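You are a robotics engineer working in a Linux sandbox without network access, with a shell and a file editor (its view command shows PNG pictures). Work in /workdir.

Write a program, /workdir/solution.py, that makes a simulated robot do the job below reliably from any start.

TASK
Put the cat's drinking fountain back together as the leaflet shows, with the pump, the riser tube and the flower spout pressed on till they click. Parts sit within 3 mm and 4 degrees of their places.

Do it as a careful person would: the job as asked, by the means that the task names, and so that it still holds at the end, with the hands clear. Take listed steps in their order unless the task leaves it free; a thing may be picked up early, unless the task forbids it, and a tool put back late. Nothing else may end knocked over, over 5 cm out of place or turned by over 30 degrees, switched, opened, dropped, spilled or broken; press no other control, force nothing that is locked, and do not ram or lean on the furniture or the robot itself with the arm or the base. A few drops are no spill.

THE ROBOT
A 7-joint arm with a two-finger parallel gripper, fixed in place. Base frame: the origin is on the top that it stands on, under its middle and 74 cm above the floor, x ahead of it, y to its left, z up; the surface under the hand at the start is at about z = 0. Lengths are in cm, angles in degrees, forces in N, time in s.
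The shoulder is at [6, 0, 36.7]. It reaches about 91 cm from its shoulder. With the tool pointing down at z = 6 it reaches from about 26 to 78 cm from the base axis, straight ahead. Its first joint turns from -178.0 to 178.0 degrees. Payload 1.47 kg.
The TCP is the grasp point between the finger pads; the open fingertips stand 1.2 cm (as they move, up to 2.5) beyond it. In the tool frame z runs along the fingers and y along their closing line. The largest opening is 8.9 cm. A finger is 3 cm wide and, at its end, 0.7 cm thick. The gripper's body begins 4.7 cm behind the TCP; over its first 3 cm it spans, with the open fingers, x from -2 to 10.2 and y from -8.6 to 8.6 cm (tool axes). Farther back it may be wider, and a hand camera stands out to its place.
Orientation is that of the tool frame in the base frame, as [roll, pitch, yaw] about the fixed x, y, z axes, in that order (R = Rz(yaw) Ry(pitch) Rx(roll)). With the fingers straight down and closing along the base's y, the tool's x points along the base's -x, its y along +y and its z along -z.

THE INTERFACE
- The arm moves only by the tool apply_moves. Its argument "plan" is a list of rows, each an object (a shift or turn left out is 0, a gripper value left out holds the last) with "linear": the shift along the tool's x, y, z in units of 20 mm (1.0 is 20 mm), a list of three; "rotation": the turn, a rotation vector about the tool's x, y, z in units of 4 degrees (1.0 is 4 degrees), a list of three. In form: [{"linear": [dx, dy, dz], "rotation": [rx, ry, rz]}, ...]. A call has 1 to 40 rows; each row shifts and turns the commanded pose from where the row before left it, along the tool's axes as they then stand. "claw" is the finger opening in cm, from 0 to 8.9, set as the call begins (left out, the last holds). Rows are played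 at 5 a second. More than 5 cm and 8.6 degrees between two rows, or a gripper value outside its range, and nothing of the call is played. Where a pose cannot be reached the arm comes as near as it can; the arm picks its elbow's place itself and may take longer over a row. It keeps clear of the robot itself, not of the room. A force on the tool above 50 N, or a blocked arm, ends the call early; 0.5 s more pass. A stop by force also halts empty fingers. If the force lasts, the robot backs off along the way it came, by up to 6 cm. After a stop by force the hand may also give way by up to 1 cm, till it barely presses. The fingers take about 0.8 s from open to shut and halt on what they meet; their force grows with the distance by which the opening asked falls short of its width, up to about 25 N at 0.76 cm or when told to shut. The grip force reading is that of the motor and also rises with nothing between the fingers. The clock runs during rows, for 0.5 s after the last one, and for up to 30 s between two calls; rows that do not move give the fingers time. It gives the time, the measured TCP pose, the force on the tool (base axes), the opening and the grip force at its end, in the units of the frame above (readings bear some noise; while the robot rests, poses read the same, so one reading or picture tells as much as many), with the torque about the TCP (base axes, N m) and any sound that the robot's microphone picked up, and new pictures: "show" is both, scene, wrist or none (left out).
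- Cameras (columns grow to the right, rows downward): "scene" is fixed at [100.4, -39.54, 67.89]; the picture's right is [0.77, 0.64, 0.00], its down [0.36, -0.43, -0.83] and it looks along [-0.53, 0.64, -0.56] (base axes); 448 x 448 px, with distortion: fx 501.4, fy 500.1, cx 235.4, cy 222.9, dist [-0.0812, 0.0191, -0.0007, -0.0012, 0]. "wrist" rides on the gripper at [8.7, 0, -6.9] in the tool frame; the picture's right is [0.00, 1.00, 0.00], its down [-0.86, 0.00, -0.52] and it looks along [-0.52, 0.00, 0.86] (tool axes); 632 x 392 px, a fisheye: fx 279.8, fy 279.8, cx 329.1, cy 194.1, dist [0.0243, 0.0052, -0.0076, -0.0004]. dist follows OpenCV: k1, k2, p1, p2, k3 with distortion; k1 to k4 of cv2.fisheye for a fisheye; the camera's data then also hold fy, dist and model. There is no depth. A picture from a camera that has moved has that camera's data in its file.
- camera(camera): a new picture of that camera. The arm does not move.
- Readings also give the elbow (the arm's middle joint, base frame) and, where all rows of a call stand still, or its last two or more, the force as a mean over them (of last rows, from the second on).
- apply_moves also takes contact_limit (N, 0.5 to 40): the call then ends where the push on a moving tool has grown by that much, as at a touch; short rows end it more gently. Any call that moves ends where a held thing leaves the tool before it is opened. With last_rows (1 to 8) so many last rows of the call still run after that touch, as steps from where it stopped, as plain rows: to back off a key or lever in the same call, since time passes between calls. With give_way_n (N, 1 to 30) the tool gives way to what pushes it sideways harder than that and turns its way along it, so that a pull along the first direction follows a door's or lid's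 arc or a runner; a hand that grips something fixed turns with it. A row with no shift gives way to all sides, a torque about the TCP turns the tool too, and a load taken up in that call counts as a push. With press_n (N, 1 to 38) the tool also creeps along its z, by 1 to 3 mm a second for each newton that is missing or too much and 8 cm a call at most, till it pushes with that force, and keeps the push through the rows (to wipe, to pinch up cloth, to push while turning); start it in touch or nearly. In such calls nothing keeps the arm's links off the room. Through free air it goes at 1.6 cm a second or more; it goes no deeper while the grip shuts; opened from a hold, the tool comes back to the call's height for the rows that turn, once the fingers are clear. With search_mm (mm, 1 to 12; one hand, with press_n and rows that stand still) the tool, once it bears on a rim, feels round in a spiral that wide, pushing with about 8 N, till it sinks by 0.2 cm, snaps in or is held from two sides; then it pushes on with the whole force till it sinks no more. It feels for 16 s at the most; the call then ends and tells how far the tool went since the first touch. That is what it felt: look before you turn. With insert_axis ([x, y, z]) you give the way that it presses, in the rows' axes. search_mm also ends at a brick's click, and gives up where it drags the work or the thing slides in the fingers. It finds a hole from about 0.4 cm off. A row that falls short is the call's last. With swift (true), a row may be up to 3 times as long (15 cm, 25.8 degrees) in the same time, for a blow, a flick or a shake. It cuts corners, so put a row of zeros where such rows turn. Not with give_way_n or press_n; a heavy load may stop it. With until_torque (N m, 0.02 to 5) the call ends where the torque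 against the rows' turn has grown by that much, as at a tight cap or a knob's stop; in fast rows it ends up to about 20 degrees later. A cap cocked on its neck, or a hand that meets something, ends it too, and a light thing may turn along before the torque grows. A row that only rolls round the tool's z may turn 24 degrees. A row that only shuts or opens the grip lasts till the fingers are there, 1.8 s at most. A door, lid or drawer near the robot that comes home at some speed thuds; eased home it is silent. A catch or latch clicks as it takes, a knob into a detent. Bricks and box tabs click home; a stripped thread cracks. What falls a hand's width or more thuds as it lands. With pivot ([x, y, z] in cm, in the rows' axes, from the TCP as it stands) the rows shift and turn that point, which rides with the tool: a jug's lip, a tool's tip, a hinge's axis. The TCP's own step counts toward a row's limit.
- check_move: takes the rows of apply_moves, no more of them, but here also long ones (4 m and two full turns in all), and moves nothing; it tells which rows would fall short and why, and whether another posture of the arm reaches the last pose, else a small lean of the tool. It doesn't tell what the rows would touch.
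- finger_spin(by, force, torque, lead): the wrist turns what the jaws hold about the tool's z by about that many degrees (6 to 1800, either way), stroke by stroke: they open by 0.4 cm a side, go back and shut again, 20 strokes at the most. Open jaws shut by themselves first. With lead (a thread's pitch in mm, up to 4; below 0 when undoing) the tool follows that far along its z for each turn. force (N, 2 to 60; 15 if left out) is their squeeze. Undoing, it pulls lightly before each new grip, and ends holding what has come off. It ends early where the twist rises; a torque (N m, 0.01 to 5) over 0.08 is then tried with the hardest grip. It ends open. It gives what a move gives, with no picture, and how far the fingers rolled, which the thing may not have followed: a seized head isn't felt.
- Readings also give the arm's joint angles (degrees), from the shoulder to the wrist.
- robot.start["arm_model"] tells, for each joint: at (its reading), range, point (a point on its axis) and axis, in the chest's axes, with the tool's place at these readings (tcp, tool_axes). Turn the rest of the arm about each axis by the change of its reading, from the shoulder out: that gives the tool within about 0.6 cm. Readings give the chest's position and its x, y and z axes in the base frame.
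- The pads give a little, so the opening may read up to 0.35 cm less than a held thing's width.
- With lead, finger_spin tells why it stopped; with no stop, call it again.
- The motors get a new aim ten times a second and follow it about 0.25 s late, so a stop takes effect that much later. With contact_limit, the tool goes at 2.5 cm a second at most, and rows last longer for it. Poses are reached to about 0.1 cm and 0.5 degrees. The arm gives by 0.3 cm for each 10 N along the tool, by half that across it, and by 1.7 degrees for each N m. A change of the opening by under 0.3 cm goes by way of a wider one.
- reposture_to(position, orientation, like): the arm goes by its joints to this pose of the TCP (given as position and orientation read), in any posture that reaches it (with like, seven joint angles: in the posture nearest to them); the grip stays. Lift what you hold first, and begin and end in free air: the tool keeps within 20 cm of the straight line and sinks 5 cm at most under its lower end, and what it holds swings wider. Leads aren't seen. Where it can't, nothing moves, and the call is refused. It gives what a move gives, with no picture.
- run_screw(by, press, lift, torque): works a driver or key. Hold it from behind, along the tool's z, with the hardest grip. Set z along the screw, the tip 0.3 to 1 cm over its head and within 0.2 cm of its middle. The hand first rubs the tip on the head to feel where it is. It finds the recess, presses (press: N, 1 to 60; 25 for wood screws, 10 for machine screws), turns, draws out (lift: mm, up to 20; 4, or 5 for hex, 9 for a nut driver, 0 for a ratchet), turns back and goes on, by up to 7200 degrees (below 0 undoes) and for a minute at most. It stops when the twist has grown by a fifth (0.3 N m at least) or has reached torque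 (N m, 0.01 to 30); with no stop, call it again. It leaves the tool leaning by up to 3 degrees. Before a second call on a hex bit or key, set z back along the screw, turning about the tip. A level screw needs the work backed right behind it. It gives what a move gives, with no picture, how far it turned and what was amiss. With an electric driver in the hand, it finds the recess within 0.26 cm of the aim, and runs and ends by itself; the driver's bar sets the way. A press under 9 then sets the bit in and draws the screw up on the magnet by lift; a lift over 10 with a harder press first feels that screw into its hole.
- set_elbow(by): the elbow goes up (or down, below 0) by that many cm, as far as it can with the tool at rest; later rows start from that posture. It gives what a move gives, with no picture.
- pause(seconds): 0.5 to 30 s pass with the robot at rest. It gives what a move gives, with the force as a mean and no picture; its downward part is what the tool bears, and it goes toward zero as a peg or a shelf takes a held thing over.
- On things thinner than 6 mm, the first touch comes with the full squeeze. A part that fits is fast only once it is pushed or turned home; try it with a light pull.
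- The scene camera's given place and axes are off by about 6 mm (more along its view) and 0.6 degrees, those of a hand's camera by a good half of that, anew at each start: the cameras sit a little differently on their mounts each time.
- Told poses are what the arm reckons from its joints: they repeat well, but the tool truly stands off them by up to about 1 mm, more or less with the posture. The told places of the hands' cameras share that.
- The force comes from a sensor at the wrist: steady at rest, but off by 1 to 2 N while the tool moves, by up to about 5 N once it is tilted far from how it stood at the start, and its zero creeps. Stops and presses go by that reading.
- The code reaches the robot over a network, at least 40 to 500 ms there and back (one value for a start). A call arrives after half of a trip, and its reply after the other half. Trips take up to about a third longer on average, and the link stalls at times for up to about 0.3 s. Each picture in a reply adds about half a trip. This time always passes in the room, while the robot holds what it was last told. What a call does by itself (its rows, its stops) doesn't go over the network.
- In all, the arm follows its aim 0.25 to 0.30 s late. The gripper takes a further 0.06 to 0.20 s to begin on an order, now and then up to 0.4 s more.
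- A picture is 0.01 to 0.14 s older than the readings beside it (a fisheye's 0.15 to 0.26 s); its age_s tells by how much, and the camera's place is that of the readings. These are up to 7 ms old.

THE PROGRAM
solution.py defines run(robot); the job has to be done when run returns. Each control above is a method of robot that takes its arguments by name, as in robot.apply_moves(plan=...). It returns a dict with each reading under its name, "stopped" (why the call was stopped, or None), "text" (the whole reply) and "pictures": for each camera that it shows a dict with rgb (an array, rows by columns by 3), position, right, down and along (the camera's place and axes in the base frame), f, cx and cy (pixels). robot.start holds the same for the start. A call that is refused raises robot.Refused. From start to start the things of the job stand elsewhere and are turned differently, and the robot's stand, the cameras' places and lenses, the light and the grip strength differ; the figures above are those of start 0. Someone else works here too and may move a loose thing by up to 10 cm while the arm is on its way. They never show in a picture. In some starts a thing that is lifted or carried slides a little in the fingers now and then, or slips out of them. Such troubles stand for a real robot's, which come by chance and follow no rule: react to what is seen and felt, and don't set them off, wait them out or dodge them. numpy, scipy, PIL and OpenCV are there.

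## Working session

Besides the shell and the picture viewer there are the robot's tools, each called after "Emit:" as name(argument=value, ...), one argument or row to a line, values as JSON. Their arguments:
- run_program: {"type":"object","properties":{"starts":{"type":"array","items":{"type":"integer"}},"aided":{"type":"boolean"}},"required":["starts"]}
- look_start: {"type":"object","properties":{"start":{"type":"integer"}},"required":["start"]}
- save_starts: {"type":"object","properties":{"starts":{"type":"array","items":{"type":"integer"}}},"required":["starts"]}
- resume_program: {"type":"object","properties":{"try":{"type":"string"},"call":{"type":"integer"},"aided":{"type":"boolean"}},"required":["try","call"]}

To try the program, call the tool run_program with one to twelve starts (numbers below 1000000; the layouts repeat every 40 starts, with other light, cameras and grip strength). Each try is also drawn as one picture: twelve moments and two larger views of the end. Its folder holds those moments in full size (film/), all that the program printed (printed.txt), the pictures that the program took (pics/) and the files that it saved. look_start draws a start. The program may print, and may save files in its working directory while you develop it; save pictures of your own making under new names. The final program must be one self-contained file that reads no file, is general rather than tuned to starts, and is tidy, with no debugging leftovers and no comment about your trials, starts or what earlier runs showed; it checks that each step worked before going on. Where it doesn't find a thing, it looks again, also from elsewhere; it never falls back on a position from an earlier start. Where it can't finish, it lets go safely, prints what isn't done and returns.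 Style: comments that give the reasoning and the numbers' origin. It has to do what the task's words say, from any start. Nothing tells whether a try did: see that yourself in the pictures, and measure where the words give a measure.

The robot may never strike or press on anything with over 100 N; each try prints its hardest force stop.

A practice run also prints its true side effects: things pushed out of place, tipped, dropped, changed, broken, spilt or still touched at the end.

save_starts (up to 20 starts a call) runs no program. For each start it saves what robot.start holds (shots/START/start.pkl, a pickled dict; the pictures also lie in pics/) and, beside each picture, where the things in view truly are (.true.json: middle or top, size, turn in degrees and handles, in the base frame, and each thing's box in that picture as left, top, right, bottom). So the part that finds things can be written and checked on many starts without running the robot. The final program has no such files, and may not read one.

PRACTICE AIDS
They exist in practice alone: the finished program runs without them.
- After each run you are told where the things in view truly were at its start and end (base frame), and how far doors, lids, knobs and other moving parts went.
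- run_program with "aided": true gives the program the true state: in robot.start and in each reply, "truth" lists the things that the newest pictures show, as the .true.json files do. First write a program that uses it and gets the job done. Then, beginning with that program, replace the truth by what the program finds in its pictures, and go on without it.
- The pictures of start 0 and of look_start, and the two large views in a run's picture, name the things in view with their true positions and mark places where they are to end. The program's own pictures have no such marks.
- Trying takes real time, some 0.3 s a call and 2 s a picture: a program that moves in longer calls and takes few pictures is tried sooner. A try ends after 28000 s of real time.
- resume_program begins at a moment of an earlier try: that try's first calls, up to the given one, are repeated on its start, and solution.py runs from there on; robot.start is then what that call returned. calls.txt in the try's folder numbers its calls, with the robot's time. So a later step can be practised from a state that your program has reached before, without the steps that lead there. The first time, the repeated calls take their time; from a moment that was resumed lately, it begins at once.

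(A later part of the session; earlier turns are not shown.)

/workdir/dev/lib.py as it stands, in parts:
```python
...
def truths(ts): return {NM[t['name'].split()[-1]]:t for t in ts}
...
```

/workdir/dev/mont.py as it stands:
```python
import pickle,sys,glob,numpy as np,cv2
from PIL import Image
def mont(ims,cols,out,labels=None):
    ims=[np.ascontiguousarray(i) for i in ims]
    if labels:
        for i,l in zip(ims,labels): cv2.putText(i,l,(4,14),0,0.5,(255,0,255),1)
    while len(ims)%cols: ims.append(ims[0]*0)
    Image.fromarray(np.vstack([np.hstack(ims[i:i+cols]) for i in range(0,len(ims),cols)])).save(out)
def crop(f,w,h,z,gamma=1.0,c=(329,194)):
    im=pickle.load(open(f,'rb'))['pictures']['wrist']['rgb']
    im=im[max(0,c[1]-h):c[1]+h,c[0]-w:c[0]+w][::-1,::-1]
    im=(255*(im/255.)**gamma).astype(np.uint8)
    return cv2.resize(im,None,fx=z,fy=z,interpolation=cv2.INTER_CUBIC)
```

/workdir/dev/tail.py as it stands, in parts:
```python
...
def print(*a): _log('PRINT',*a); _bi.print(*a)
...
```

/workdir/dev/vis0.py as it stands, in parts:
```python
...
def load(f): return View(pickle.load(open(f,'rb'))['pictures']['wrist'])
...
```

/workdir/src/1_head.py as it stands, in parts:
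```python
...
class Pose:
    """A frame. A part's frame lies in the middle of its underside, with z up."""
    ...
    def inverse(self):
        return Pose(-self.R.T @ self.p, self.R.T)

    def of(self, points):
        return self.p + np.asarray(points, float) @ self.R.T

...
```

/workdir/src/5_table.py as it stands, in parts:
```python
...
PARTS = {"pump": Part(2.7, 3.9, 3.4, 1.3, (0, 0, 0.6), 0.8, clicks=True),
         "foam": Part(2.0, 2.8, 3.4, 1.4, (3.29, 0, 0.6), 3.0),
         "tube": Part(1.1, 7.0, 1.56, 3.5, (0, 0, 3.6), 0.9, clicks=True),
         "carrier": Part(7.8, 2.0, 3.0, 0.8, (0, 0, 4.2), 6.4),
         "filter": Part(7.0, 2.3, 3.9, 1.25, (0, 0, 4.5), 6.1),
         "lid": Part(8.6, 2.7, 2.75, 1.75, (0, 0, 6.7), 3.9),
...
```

View /workdir/view/a.png

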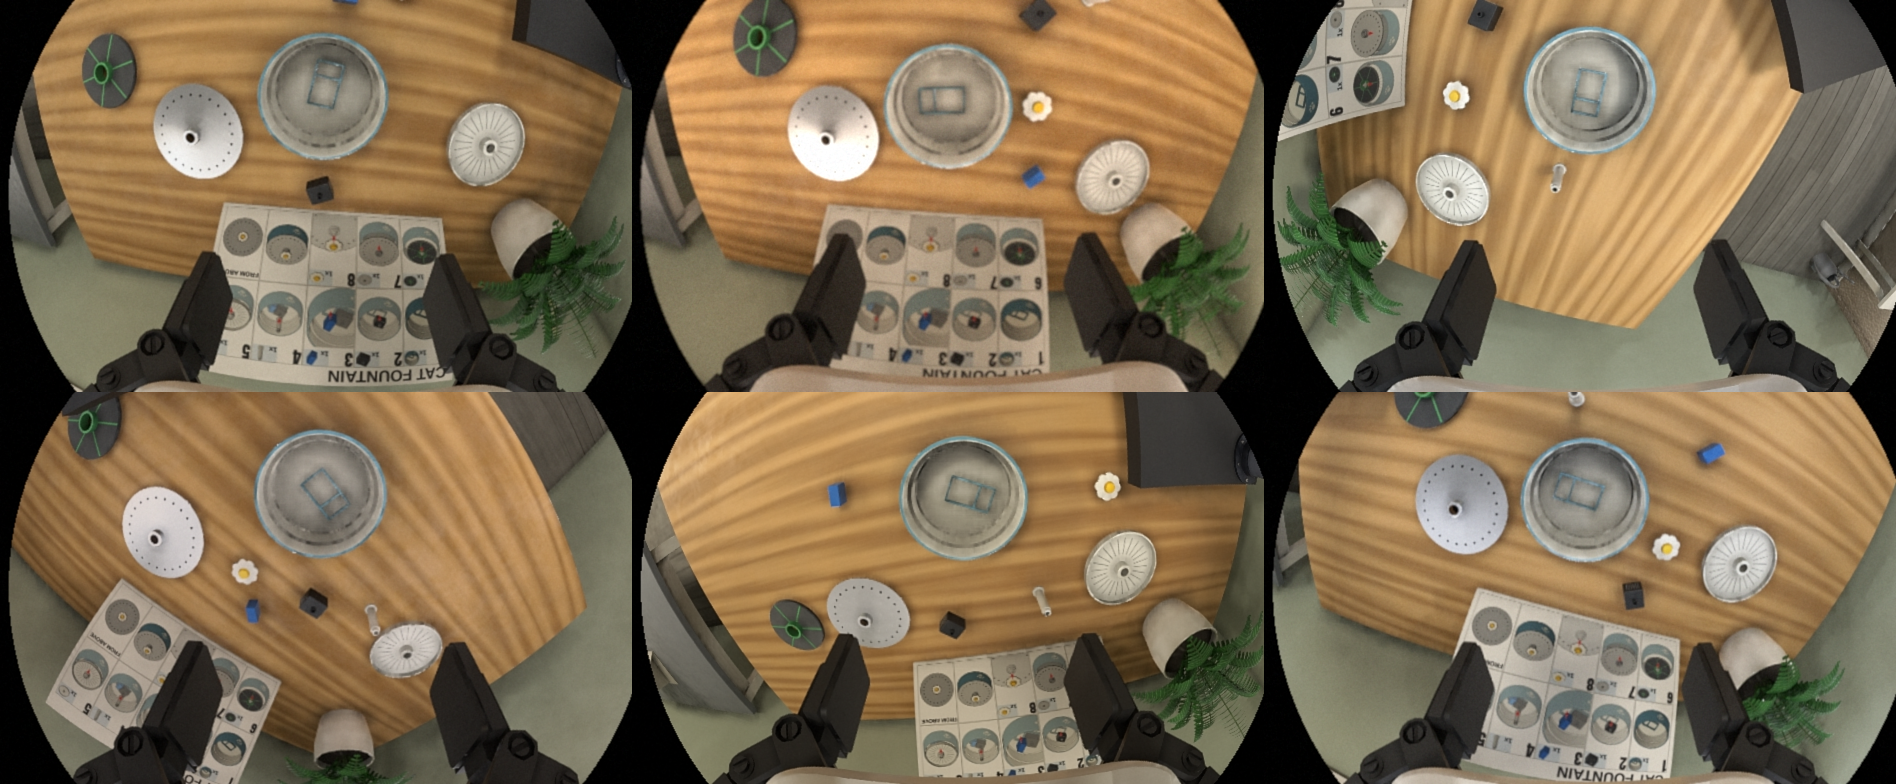

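```bash
cd /workdir && for s in 8 9 22 33 3; do echo == $s; grep -n "" runs/012_start$s/log.txt | grep -B5 "PRINT flower" | sed 's/stopped in row.*/STOP/; s/ J \[[^]]*\]//; s/  */ /g' | grep -v " pic " | cut -d: -f2- | cut -c1-170; done; cd dev; python3 - <<'EOF'
from lib import *
# in-hand motion by truth
for d in sorted(glob.glob('/workdir/runs/012_*')):
    ref=None;prev=None
    for f in sorted(glob.glob(d+'/p*.pkl')):
        r=pickle.load(open(f,'rb')); n=r['held']
        if not n: prev=None; continue
        t=truths(r['truth']).get(n)
        if not t: print(d[-7:],f[-8:],n,'not in truth'); continue
        tool=Pose(*r['tool']); c=tool.inverse().of(t['centre']); 
        if prev is None: ref=Pose(*r['in_hand']).of([0,0,PARTS[n].height/2]); prev=n
        if np.abs(c-ref).max()>.17 or t['tilt']>1: print(d[-7:],f[-8:],n,'slide (tool axes)',c-ref,'tilt',t['tilt'],'gap',r['gap'])
EOF
```

```text
== 8
 fit flower 1 sup 0.70 at [ 50.21 -11.11 12.57] moved [ 0.08 -0.02 0.01] [-0.01 -0.07 0.02] err [ 0.01 -0.11 0.02] yaw -0.2 tilt 0.2/1
 #172 apply 5 {'contact_limit': 5} t 295.7 [49.81, -10.97, 14.37] F [-0.3, 0.0, -0.5] T [0.0, -0.05, 0.0] gap 4.47
 fit flower 1 sup 0.73 at [ 50.18 -11.07 11.29] moved [ 0.06 -0.01 0.01] [-0.02 -0.05 0.02] err [ 0.07 -0.07 0.04] yaw -0.1 tilt 0.2/1
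 #174 apply 17 {'contact_limit': 4} t 298.2 [49.84, -11.02, 13.73] F [-0.4, 0.0, 0.3] T [0.01, -0.02, 0.0] gap 4.47 STOP
PRINT flower short 0.84 clicks 0
== 9
 fit flower 1 sup 0.90 at [ 49.54 -23.73 12.45] moved [-0.06 -0.03 -0. ] [-0.29 -0.27 -0. ] err [-0.07 0.08 -0. ] yaw -0.1 tilt 0.5/0
 #203 apply 5 {'contact_limit': 5} t 312.8 [49.53, -23.77, 14.32] F [0.0, -0.7, -0.4] T [0.1, -0.01, 0.0] gap 4.49
 fit flower 1 sup 0.84 at [ 49.56 -23.74 11.22] moved [ 0.02 0.04 -0. ] [-0.06 -0.1 -0.03] err [-0.04 0.06 -0.03] yaw -0.2 tilt 0.3/0
 #205 apply 16 {'contact_limit': 4} t 314.9 [49.63, -23.79, 13.69] F [0.1, -0.5, 0.6] T [0.07, 0.03, 0.0] gap 4.49 STOP
PRINT flower short 0.79 clicks 0
== 22
 fit flower 1 sup 0.78 at [33.46 29.67 12.59] moved [-0. -0.02 -0. ] [-0.08 0.06 0.15] err [-0.14 -0.03 -0.06] yaw -0.5 tilt 0.1/0
 #227 apply 5 {'contact_limit': 5} t 427.6 [33.57, 29.8, 14.49] F [-0.3, 0.2, 0.8] T [-0.02, -0.06, 0.0] gap 4.44
 fit flower 1 sup 0.71 at [33.49 29.69 11.28] moved [ 0.03 -0.01 -0.01] [ 0. -0.06 0.09] err [-0.11 -0.01 -0.07] yaw -0.4 tilt 0.1/0
 #229 apply 16 {'contact_limit': 4} t 430.3 [33.61, 29.78, 13.79] F [-0.2, 0.5, 1.0] T [-0.07, -0.03, -0.01] gap 4.44 STOP
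PRINT flower short 0.78 clicks 0
== 33
 fit flower 1 sup 0.76 at [31.91 23.47 12.51] moved [-0.03 -0.02 0.01] [-0.12 0.05 -0.1 ] err [-0.09 -0.03 -0.04] yaw -1.2 tilt 0.2/1
 #176 apply 5 {'contact_limit': 5} t 298.0 [32.08, 23.56, 14.37] F [0.2, -0.1, 0.0] T [0.02, 0.02, 0.01] gap 4.45
 fit flower 1 sup 0.76 at [32.01 23.54 11.22] moved [ 0.05 0.09 -0.01] [ 0.15 -0.17 -0.05] err [ 0.01 0.04 -0.03] yaw -1.2 tilt 0.0/1
 #178 apply 17 {'contact_limit': 4} t 300.4 [32.11, 23.52, 13.75] F [0.1, 0.1, 0.7] T [0.0, 0.02, 0.0] gap 4.45 STOP
PRINT flower short 0.80 clicks 0
== 3
 fit flower 1 sup 0.74 at [41.85 12.47 12.53] moved [-0. -0.01 0.01] [ 0.03 -0.06 0.19] err [-0.06 0.07 -0.02] yaw -0.2 tilt 0.2/1
 #189 apply 5 {'contact_limit': 5} t 371.1 [42.16, 12.58, 14.29] F [0.1, -0.4, 0.0] T [0.06, 0.02, 0.0] gap 4.44
 fit flower 1 sup 0.74 at [41.85 12.45 11.18] moved [0.02 0. 0. ] [-0.02 0.1 0.17] err [-0.05 0.04 0.03] yaw -0.2 tilt 0.3/1
 #191 apply 17 {'contact_limit': 4} t 374.5 [42.15, 12.49, 13.44] F [-0.7, -1.2, -0.5] T [0.04, 0.04, -0.01] gap 4.44 STOP
PRINT flower short 0.53 clicks 0
_start0 p019.pkl pump slide (tool axes) [-0.05 -0.02  0.52] tilt 1 gap 3.39
_start0 p020.pkl pump slide (tool axes) [-0.02  0.01  0.57] tilt 1 gap 3.39
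_start0 p027.pkl foam slide (tool axes) [ 0.08 -0.05  0.73] tilt 0 gap 3.39
_start0 p028.pkl foam slide (tool axes) [ 0.03 -0.02  0.68] tilt 0 gap 3.39
start22 p017.pkl pump slide (tool axes) [ 0.05  0.18 -0.04] tilt 0 gap 3.39
start22 p025.pkl foam slide (tool axes) [ 0.19 -0.16 -0.  ] tilt 1 gap 3.39
start22 p065.pkl filter slide (tool axes) [0.17 0.03 0.05] tilt 0 gap 3.81
start22 p081.pkl flower slide (tool axes) [0.09 0.18 0.04] tilt 0 gap 4.44
start37 p021.pkl foam slide (tool axes) [ 0.08 -0.01 -0.02] tilt 2 gap 3.43
_start9 p069.pkl lid slide (tool axes) [0.17 0.01 0.4 ] tilt 0 gap 2.81
_start9 p070.pkl lid slide (tool axes) [ 0.12 -0.02  0.43] tilt 0 gap 2.81
```

```bash
cd /workdir && wc -l src/*.py dev/*.py && cat src/1_head.py src/2_view.py
```

```text
   87 src/1_head.py
  187 src/2_view.py
  174 src/3_edges.py
  153 src/4_arm.py
  142 src/5_table.py
  231 src/6_job.py
   97 dev/base.py
   34 dev/col.py
   25 dev/lib.py
   45 dev/meas.py
   13 dev/mont.py
   21 dev/t1.py
   11 dev/t2.py
   25 dev/t3.py
   11 dev/t4.py
   23 dev/t5.py
   14 dev/t6.py
   60 dev/tail.py
   60 dev/vis0.py
 1413 total
"""Puts the cat's drinking fountain together in the leaflet's order.

The leaflet shows: the pump into the large cell on the basin's floor, the foam into the small
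cell beside it, the riser tube onto the pump's outlet, then carrier, carbon filter and lid over
the tube, and last the flower onto the tube's top.

Things are found by their colours and then placed exactly by fitting their edges in the hand
camera's pictures. Lengths are in cm, angles in degrees, forces in N, all in the base frame.
Sizes of the parts and of the hand were measured in close pictures and by touch.
"""
from dataclasses import dataclass, field
from itertools import product
from typing import NamedTuple

import cv2
import numpy as np
from scipy.ndimage import binary_opening, distance_transform_edt, gaussian_filter1d
from scipy.spatial.transform import Rotation

UP = np.array([0.0, 0.0, 1.0])


# ---------------------------------------------------------------- geometry

def turn(rotvec):
    return Rotation.from_rotvec(rotvec, degrees=True).as_matrix()


def turn_of(matrix):
    return Rotation.from_matrix(matrix).as_rotvec(degrees=True)


def wrap(angle, period=360.0):
    return (angle + period / 2) % period - period / 2


def heading(angle):
    return np.array([np.cos(np.radians(angle)), np.sin(np.radians(angle)), 0.0])


def bearing(vector):
    return np.degrees(np.arctan2(vector[1], vector[0]))


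def at_height(point, z):
    return np.array([point[0], point[1], z], float)


def apart(a, b):
    """Distance on the table's plane."""
    return float(np.hypot(a[0] - b[0], a[1] - b[1]))


def ramp(x, zero, one):
    return np.clip((x - zero) / (one - zero), 0, 1)


@dataclass
class Pose:
    """A frame. A part's frame lies in the middle of its underside, with z up."""
    p: np.ndarray
    R: np.ndarray = field(default_factory=lambda: np.eye(3))

    def __matmul__(self, other):
        return Pose(self.p + self.R @ other.p, self.R @ other.R)

    def inverse(self):
        return Pose(-self.R.T @ self.p, self.R.T)

    def of(self, points):
        return self.p + np.asarray(points, float) @ self.R.T

    def shifted(self, by):
        return Pose(self.p + by, self.R)

    @property
    def yaw(self):
        return bearing(self.R[:, 0])

    @property
    def tilt(self):
        return np.degrees(np.arccos(np.clip(self.R[2, 2], -1, 1)))


def upright(point, yaw=0.0, z=0.0):
    return Pose(at_height(point, z), turn(yaw * UP))


# ---------------------------------------------------------------- pictures

CAMERA_MOUNT = Pose(np.array([8.7, 0.0, -6.9]),
                    np.array([[0, -0.8551, -0.5184], [1, 0, 0], [0, -0.5184, 0.8551]]))
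# Against the table's wood, neutral grey has these log(red/green) and log(blue/green).
GREY = np.array([-0.24, 0.39])


def fingertip(gap):
    """How far the fingertips stand beyond the TCP; they swing forward as they shut."""
    return float(np.interp(gap, [0, 1.5, 2.6, 3.4, 4.5, 5.5, 7, 8.9],
                           [2.45, 2.54, 2.53, 2.47, 2.36, 2.2, 1.88, 1.24]))


def finger_blocks(gap):
    """Corners of the convex pieces of both fingers, in the tool's axes."""
    # Each section: distance behind the tip, half width, inner and outer side from the pad.
    pieces = (((0, 1.5, 0, 0.7), (1.8, 1.5, 0, 0.8)),
              ((1.8, 1.5, 0, 1.3), (3.8, 1.5, 0, 1.4)),
              ((3.8, 1.6, 0, 1.9), (5.3, 1.6, 0.2, 3.3), (7.0, 1.8, 0.2, 4.1)))
    return [np.array([[sx * half, side * (gap / 2 + y), fingertip(gap) - back]
                      for back, half, *sides in piece for y in sides for sx in (-1, 1)])
            for piece in pieces for side in (-1, 1)]


class View:
    """A picture with its camera. Colours are taken relative to the table's wood, which makes
    them independent of the light and the camera's colour cast."""

    def __init__(self, picture, gap=None, mount=np.zeros(6), wood=None):
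        self.rgb = picture["rgb"]
        axes = np.column_stack([picture["right"], picture["down"], picture["along"]])
        self.told = Pose(np.array(picture["position"], float), Rotation.from_matrix(axes).as_matrix())
        self.focal = np.array([picture["f"], picture.get("fy", picture["f"])])
        self.centre = np.array([picture["cx"], picture["cy"]])
        self.dist = np.array(picture.get("dist", np.zeros(5)), float)
        self.fisheye = picture.get("model") == "fisheye"
        self.set_mount(mount)
        self.valid = np.ones(self.rgb.shape[:2], np.uint8)
        if gap is not None:
            self._mask_hand(gap)
        hsv = cv2.cvtColor(self.rgb, cv2.COLOR_RGB2HSV)
        orange = (hsv[..., 0] >= 7) & (hsv[..., 0] <= 25) & (hsv[..., 1] > 75) & (hsv[..., 2] > 60)
        enough = orange.mean() > 0.05 or wood is None
        self.wood = np.median(self.rgb[orange], 0) if enough else wood
        # Balanced so that grey has three equal values and the wood's green is 128.
        balance = 128 / self.wood / np.exp([GREY[0], 0, GREY[1]])
        red, green, blue = cv2.split((self.rgb * balance).astype(np.float32))
        self.channels = {"light": (red + green + blue) / 3, "cool": blue - red,
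                         "green": green - (red + blue) / 2, "yellow": (red + green) / 2 - blue}
        self._classes = None

    def set_mount(self, mount):
        """Corrects the told camera pose by a shift and a turn in the camera's own axes."""
        self.mount = mount
        self.camera = self.told @ Pose(mount[:3], turn(mount[3:]))

    def _mask_hand(self, gap):
        tool = self.told @ CAMERA_MOUNT.inverse()
        for block in finger_blocks(gap):
            hull = cv2.convexHull(np.round(self.project(tool.of(block))).astype(np.int32))
            cv2.fillConvexPoly(self.valid, hull, 0)
        rows, columns = np.indices(self.valid.shape)
        # The hand's body fills the last rows, and the lens's circle ends at 1.1 rad.
        self.valid[-30:] = 0
        self.valid[np.hypot(columns - self.centre[0], rows - self.centre[1]) > 1.1 * self.focal[0]] = 0
        self.valid = cv2.erode(self.valid, np.ones((7, 7), np.uint8))

    def project(self, points):
        q = (points - self.camera.p) @ self.camera.R
        k = self.dist
        if self.fisheye:
            side = np.hypot(q[..., 0], q[..., 1]) + 1e-9
            a = np.minimum(np.arctan2(side, q[..., 2]), 1.5)
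            a2 = a * a
            m = q[..., :2] * (a * (1 + a2 * (k[0] + a2 * (k[1] + a2 * (k[2] + a2 * k[3])))) / side)[..., None]
        else:
            m = q[..., :2] / np.maximum(q[..., 2:], 1e-3)
            r2 = np.minimum((m * m).sum(-1, keepdims=True), 1.5)
            m = m * (1 + r2 * (k[0] + r2 * k[1]))
        return m * self.focal + self.centre

    @staticmethod
    def sample(image, pixels):
        pixels = np.clip(pixels, -9, 9999).astype(np.float32)
        return cv2.remap(image, pixels[..., 0], pixels[..., 1], cv2.INTER_LINEAR)

    def sees(self, pixels):
        return self.sample(self.valid, pixels) > 0

    @property
    def classes(self):
        """For each colour class, how well each pixel fits it, from 0 to 1."""
        if self._classes is None:
            smooth = cv2.GaussianBlur(self.rgb.astype(np.float32), (0, 0), 0.6)
            logs = np.log((smooth + 4) / (self.wood + 4)).astype(np.float32)
            level = logs[..., 1]
            u, v = logs[..., 0] - level, logs[..., 2] - level
            cool = (u * GREY[0] + v * GREY[1]) / (GREY @ GREY)      # wood 0, grey 1, foam 2.5
            green = -(u * GREY[1] - v * GREY[0]) / np.hypot(*GREY)  # 0 from wood to grey
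            plain = ramp(np.abs(green), 0.2, 0.1)
            grey = plain * ramp(cool, 0.3, 0.6) * ramp(cool, 1.7, 1.35)
            found = {"wood": plain * ramp(cool, 0.55, 0.3) * ramp(level, -1.6, -1.2),
                     "pale": grey * ramp(level, -0.75, -0.35),
                     "dark": grey * ramp(level, -0.05, -0.35),
                     "teal": ramp(cool, 1.0, 1.3) * ramp(green, 0.04, 0.1) * ramp(cool, 2.3, 2.0),
                     "blue": ramp(cool, 1.4, 1.9),
                     "green": ramp(green, 0.15, 0.35) * ramp(cool, -0.2, 0.2) * ramp(cool, 1.7, 1.3),
                     "yellow": ramp(cool, -0.1, -0.4) * ramp(green, 0.1, 0.2)}
            self._classes = {name: image.astype(np.float32) for name, image in found.items()}
        return self._classes


# ---------------------------------------------------------------- finding things by colour

# What each thing shows when seen from above: rings of (class, height, inner and outer radius,
# share of the ring that must be of that class). The wood around a thing tells it from its
# picture on the leaflet.
LOOKS = {
    "basin": (("teal", 7.2, 7.9, 8.6, 0.5), ("pale", 7.2, 0, 7.2, 0.6), ("wood", 0, 9.5, 12, 0.5)),
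    "pump": (("dark", 1.2, 0, 1.4, 1), ("dark", 2.4, 0, 1.5, 1), ("wood", 0, 3, 4, 0.7)),
    "foam": (("blue", 1.2, 0, 0.9, 1), ("blue", 2.4, 0, 0.8, 1), ("wood", 0, 2.4, 3.4, 0.6)),
    "tube": (("pale", 1.2, 0, 0.6, 1), ("pale", 4, 0, 0.6, 1), ("pale", 5.5, 0, 0.6, 1),
             ("wood", 0, 1.5, 2.5, 0.7), ("wood", 5.5, 1.2, 2, 0.5)),
    "carrier": (("pale", 1.2, 2, 6, 0.95), ("pale", 1.2, 6.8, 7.6, 1), ("wood", 0, 8, 8.8, 0.9)),
    "filter": (("dark", 1.2, 2.5, 6.6, 0.85), ("green", 2.4, 1.2, 2.1, 0.6), ("wood", 0, 7.4, 8.6, 0.6)),
    "lid": (("pale", 1.2, 2, 6, 0.9), ("pale", 1.2, 7.7, 8.4, 1), ("wood", 0, 8.9, 9.7, 0.8)),
    "flower": (("yellow", 2.4, 0, 0.7, 1), ("pale", 2, 1.3, 1.9, 0.9), ("wood", 0, 2.7, 3.7, 0.6)),
}


class Chart:
    """A square of the table on which the colours of several views are brought together."""

    def __init__(self, views, middle, reach, cell):
        self.views, self.cell = views, cell
        steps = np.arange(-reach, reach + cell / 2, cell)
        self.xy = np.stack(np.meshgrid(middle[0] + steps, middle[1] + steps, indexing="ij"), -1)
        self._pixels, self._layers = {}, {}

    def layer(self, name, z):
        """How far the views agree on a class at this height. Wood counts if any view sees it,
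        as the others may have had something in their way."""
        if z not in self._pixels:
            points = np.dstack([self.xy, np.full(self.xy.shape[:2], z)])
            self._pixels[z] = []
            for view in self.views:
                pixels = view.project(points)
                sharpness = (view.focal[0] / np.linalg.norm(points - view.camera.p, axis=-1)) ** 2
                self._pixels[z].append((pixels, view.sees(pixels) * sharpness))
        if (name, z) not in self._layers:
            weights = np.array([weight for _, weight in self._pixels[z]])
            values = np.array([view.sample(view.classes[name], pixels)
                               for view, (pixels, _) in zip(self.views, self._pixels[z])])
            seen = weights.sum(0)
            merged = (values * (weights > 0)).max(0) if name == "wood" else (values * weights).sum(0) / (seen + 1e-9)
            self._layers[name, z] = merged.astype(np.float32), (seen > 0).astype(np.float32)
        return self._layers[name, z]

    def score(self, look):
        total = 1.0
        for name, z, inner, outer, share in look:
            steps = np.arange(-int(outer / self.cell), int(outer / self.cell) + 1) * self.cell
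            radius = np.hypot(*np.meshgrid(steps, steps))
            ring = ((radius >= inner) & (radius <= outer)).astype(np.float32)
            value, seen = (cv2.filter2D(a, -1, ring / ring.sum(), borderType=cv2.BORDER_CONSTANT)
                           for a in self.layer(name, z))
            # A ring may be half out of view; a small slope above the share keeps the peak sharp.
            mean = np.maximum(value, 0) / np.maximum(seen, 0.5)
            total = total * (0.85 * np.minimum(mean / share, 1) + 0.15 * mean)
        return total

    def candidates(self, look, taken=(), count=3, least=0.12):
        """The best places as (score, point), outside the taken circles (point, radius)."""
        score = self.score(look)
        for point, radius in taken:
            score[np.linalg.norm(self.xy - point[:2], axis=-1) < radius] = 0
        found = []
        while len(found) < count and score.max() > least:
            best = np.unravel_index(score.argmax(), score.shape)
            away = np.linalg.norm(self.xy - self.xy[best], axis=-1)
            top = (away < 1.5) & (score > 0.93 * score[best])
            found.append((float(score[best]), at_height(self.xy[top].mean(0), 0)))
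            score[away < 4] = 0
        return found
```

```bash
cd /workdir && cat src/3_edges.py
```

```text
# ---------------------------------------------------------------- placing things by their edges
# A curve is an array of three layers: points, directions along it and outward directions.

def ring(radius, z, facing=0.0, span=360.0, count=40, x=0.0):
    angles = np.radians(facing + span * ((np.arange(count) + 0.5) / count - 0.5))
    out = np.column_stack([np.cos(angles), np.sin(angles), np.zeros(count)])
    return np.array([radius * out + [x, 0, z], np.cross(UP, out), out])


def line(a, b, out, count=8):
    a, b = np.array(a, float), np.array(b, float)
    points = a + np.linspace(0.12, 0.88, count)[:, None] * (b - a)
    return np.array([points, np.tile((b - a) / np.linalg.norm(b - a), (count, 1)), np.tile(out, (count, 1))])


def repeated(curve, times):
    return np.hstack([curve @ turn(360 * k / times * UP).T for k in range(times)])


def flanks(eye, radius, low, high):
    """The two sides of an upright cylinder as the eye sees them."""
    spread = np.degrees(np.arccos(min(radius / max(np.hypot(*eye[:2]), 1e-6), 1)))
    outs = [heading(bearing(eye) + side * spread) for side in (-1, 1)]
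    return np.hstack([line(radius * out + low * UP, radius * out + high * UP, out) for out in outs])


def box_outline(eye, half_x, half_y, low, high):
    """The edges of a box that part a face which the eye sees from one which it does not."""
    half, middle = np.array([half_x, half_y, (high - low) / 2]), (high + low) / 2 * UP
    axes, curves = np.eye(3), []
    for i, a, b in product(range(3), (-1, 1), (-1, 1)):
        first, second = a * axes[(i + 1) % 3], b * axes[(i + 2) % 3]
        if ((eye - middle - half * first) @ first > 0.6) != ((eye - middle - half * second) @ second > 0.6):
            centre = middle + half * (first + second)
            curves.append(line(centre - half * axes[i], centre + half * axes[i], first + second))
    return np.hstack(curves)


class Edge(NamedTuple):
    curve: np.ndarray
    channel: str
    sign: int            # 1 if the channel rises outward, or is highest on a stripe
    stripe: bool = False
    fine: bool = False   # easily confused, so only used once the fit is near


def edges_of(name, eye):
    """What a thing shows to an eye at this place in its frame."""
    near, far = bearing(eye), bearing(eye) + 180
    if name == "basin":
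        bars = [line([x, -1.9, 1.37], [x, 1.9, 1.37], [1, 0, 0]) for x in (-2.2, 2.2, 4.38)]
        bars += [line([-2.2, y, 1.37], [4.38, y, 1.37], [0, 1, 0], 14) for y in (-1.9, 1.9)]
        return [Edge(ring(8.0, 7.22, far, 330, 66), "cool", 1), Edge(ring(8.45, 7.2, far, 200), "cool", -1),
                Edge(np.hstack(bars), "cool", 1, stripe=True, fine=True)]
    if name == "pump":
        return [Edge(box_outline(eye, 1.922, 1.631, 0.138, 2.935), "light", 1),
                Edge(ring(0.26, 3.93, count=10), "light", 1, fine=True)]
    if name == "foam":
        return [Edge(box_outline(eye, 0.85, 1.646, 0.0, 2.762), "cool", -1)]
    if name == "tube":
        return [Edge(flanks(eye, 0.8, 1.2, 6.0), "cool", -1), Edge(ring(1.05, 0.02, near, 150, 12), "cool", -1),
                Edge(ring(0.35, 7.0, count=14), "light", 1, fine=True)]
    if name == "carrier":
        slots = repeated(line([2.6, 0, 0.34], [6.4, 0, 0.34], [0, 1, 0], 3), 24)
        return [Edge(ring(7.70, 1.47, count=60), "cool", -1),
                Edge(ring(0.865, 2.02, count=16), "light", 1, fine=True),
                Edge(slots, "light", -1, stripe=True, fine=True)]
    if name == "filter":
        spokes = repeated(line([2.4, 0, 1.02], [6.6, 0, 1.02], [0, 1, 0], 5), 6)
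        return [Edge(ring(6.96, 0.84, far, 240), "cool", -1), Edge(ring(6.98, 0.42, near, 100, 20), "cool", -1),
                Edge(ring(1.957, 2.32, far, 160, 14), "green", -1, fine=True),
                Edge(ring(1.544, 2.32, count=20), "light", 1, fine=True),
                Edge(spokes, "green", 1, stripe=True, fine=True)]
    if name == "lid":
        dots = repeated(ring(0.18, 0.83, count=3, x=6.79), 24)
        return [Edge(ring(8.57, 0.76, count=60), "cool", -1),
                Edge(ring(0.862, 2.72, count=16), "light", 1, fine=True), Edge(dots, "light", 1, fine=True)]
    petals = repeated(ring(0.75, 1.75, span=90, count=5, x=1.59), 8)
    petals[0, petals[2] @ eye > 2, 2] = 1.45   # on the near side, their lower edge is the outline
    return [Edge(ring(0.95, 2.03, near, 200, 14), "yellow", -1), Edge(ring(0.77, 2.55, far, 100, 8), "yellow", -1),
            Edge(petals, "cool", -1, fine=True)]


def measure(view, pose, edge, window):
    """Looks across a curve for its edge, within a window of pixels. Gives the points in view,
    how each moves in the picture when it moves in space, the edge's offset, and its strength."""
    points, along, out = pose.of(edge.curve[0]), edge.curve[1] @ pose.R.T, edge.curve[2] @ pose.R.T
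    pixels = view.project(points)
    slopes = np.stack([view.project(points + 0.01 * axis) - pixels for axis in np.eye(3)], -1) / 0.01
    tangent = np.einsum("nij,nj->ni", slopes, along)
    tangent /= np.linalg.norm(tangent, axis=1, keepdims=True) + 1e-9
    normal = tangent[:, ::-1] * [-1, 1]
    normal *= np.sign(np.einsum("ni,nij,nj->n", normal, slopes, out))[:, None]
    steps = np.arange(-window - 3, window + 3.1, 0.5)
    path = pixels[:, None] + steps[:, None] * normal[:, None]
    profile = sum(view.sample(view.channels[edge.channel], path + k * tangent[:, None]) for k in (-1, 0, 1)) / 3
    if edge.stripe:
        response = -6 * gaussian_filter1d(profile, 2.4, order=2)
    else:
        response = 2 * gaussian_filter1d(profile, 1.3, order=1)
    clear = view.sees(path)
    response = (edge.sign * response * clear)[:, 5:-5]
    best = response[:, 1:-1].argmax(1) + 1
    before, peak, after = (response[np.arange(len(best)), best + k] for k in (-1, 0, 1))
    offset = steps[best + 5] + 0.25 * np.clip((before - after) / (before - 2 * peak + after - 1e-9), -1, 1)
    strength = peak * (peak >= before) * (peak >= after)
    seen = clear[:, len(steps) // 2]
    return points[seen], np.einsum("ni,nij->nj", normal, slopes)[seen], offset[seen], strength[seen]


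class Fit(NamedTuple):
    pose: Pose
    support: float       # the share of the edges in view that lie within a pixel of their place
    mount: np.ndarray


# How far a fit may go from its guess: shifts along and turns about three axes.
ON_LEVEL = (3, 3, 0, 0, 0, 30)
GOOD_FIT, SURE_FIT = 0.6, 0.8
WIDE, NARROW = (14, 10, 7, 4, 3, 2), (4, 3, 2)


def fit(views, name, guess, freedom=ON_LEVEL, windows=NARROW, about=None, mount_freedom=0.0):
    """Moves a thing, and if asked the camera's mount, till its edges lie on those in the views.
    The freedom is meant in the frame 'about', by default a level one at the thing."""
    about = about or Pose(guess.p)
    scale = np.r_[freedom, np.full(6, mount_freedom)]
    state, pose, support = np.zeros(12), guess, 0.0
    mount = views[0].mount
    for window in windows:
        rows, offsets, strengths = [], [], []
        for view in views:
            for edge in edges_of(name, pose.inverse().of(view.camera.p)):
                if edge.fine and window > 4:
                    continue
                points, slope, offset, strength = measure(view, pose, edge, window)
                rows.append(np.hstack([slope @ about.R, np.radians(np.cross(points - about.of(state[:3]), slope)) @ about.R,
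                                       -slope @ view.camera.R,
                                       -np.radians(np.cross(points - view.camera.p, slope)) @ view.camera.R]))
                offsets.append(offset)
                strengths.append(strength)
        rows, offsets = np.vstack(rows) * scale, np.concatenate(offsets)
        trust = ramp(np.concatenate(strengths), 1, 3)   # the pictures' grain gives about 1
        if len(offsets) < 10:
            return Fit(guess, 0.0, mount)
        # Weighted least squares; the weights shut out stray edges more and more.
        step, so_far = np.zeros(12), state / np.maximum(scale, 1e-9)
        for spread in np.geomspace(window / 2, max(window / 8, 0.35), 5):
            weight = trust / (1 + ((offsets - rows @ step) / spread) ** 2) ** 2 / (2 * spread) ** 2
            step = np.linalg.solve(rows.T * weight @ rows + np.eye(12), rows.T * weight @ offsets - so_far)
        state += step * scale
        pose = about @ Pose(state[:3], turn(state[3:6])) @ about.inverse() @ guess
        support = float(np.mean(trust * (np.abs(offsets - rows @ step) < 1)))
        if mount_freedom:
            for view in views:
                view.set_mount(mount + state[6:])
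    return Fit(pose, support, mount + state[6:])


# The turn after which a thing looks the same again, and the step in which its turn is sought.
PERIODS = {"basin": (360, 8), "pump": (180, 20), "foam": (180, 20), "tube": (1, 1),
           "carrier": (15, 3), "filter": (60, 5), "lid": (15, 2.5), "flower": (45, 15)}


def locate(views, name, point, z=0.0):
    """The fit of an upright thing that stands within about a centimetre of the point."""
    period, step = PERIODS[name]
    windows = WIDE
    if name not in ("pump", "foam"):   # round things can be centred before their turn is known
        point, windows = fit(views, name, upright(point, 0, z), (3, 3, 0, 0, 0, 0), WIDE[:3]).pose.p, NARROW
    fits = [fit(views, name, upright(point, yaw, z), windows=windows) for yaw in np.arange(0, period, step)]
    return fit(views, name, max(fits, key=lambda found: found.support).pose)
```

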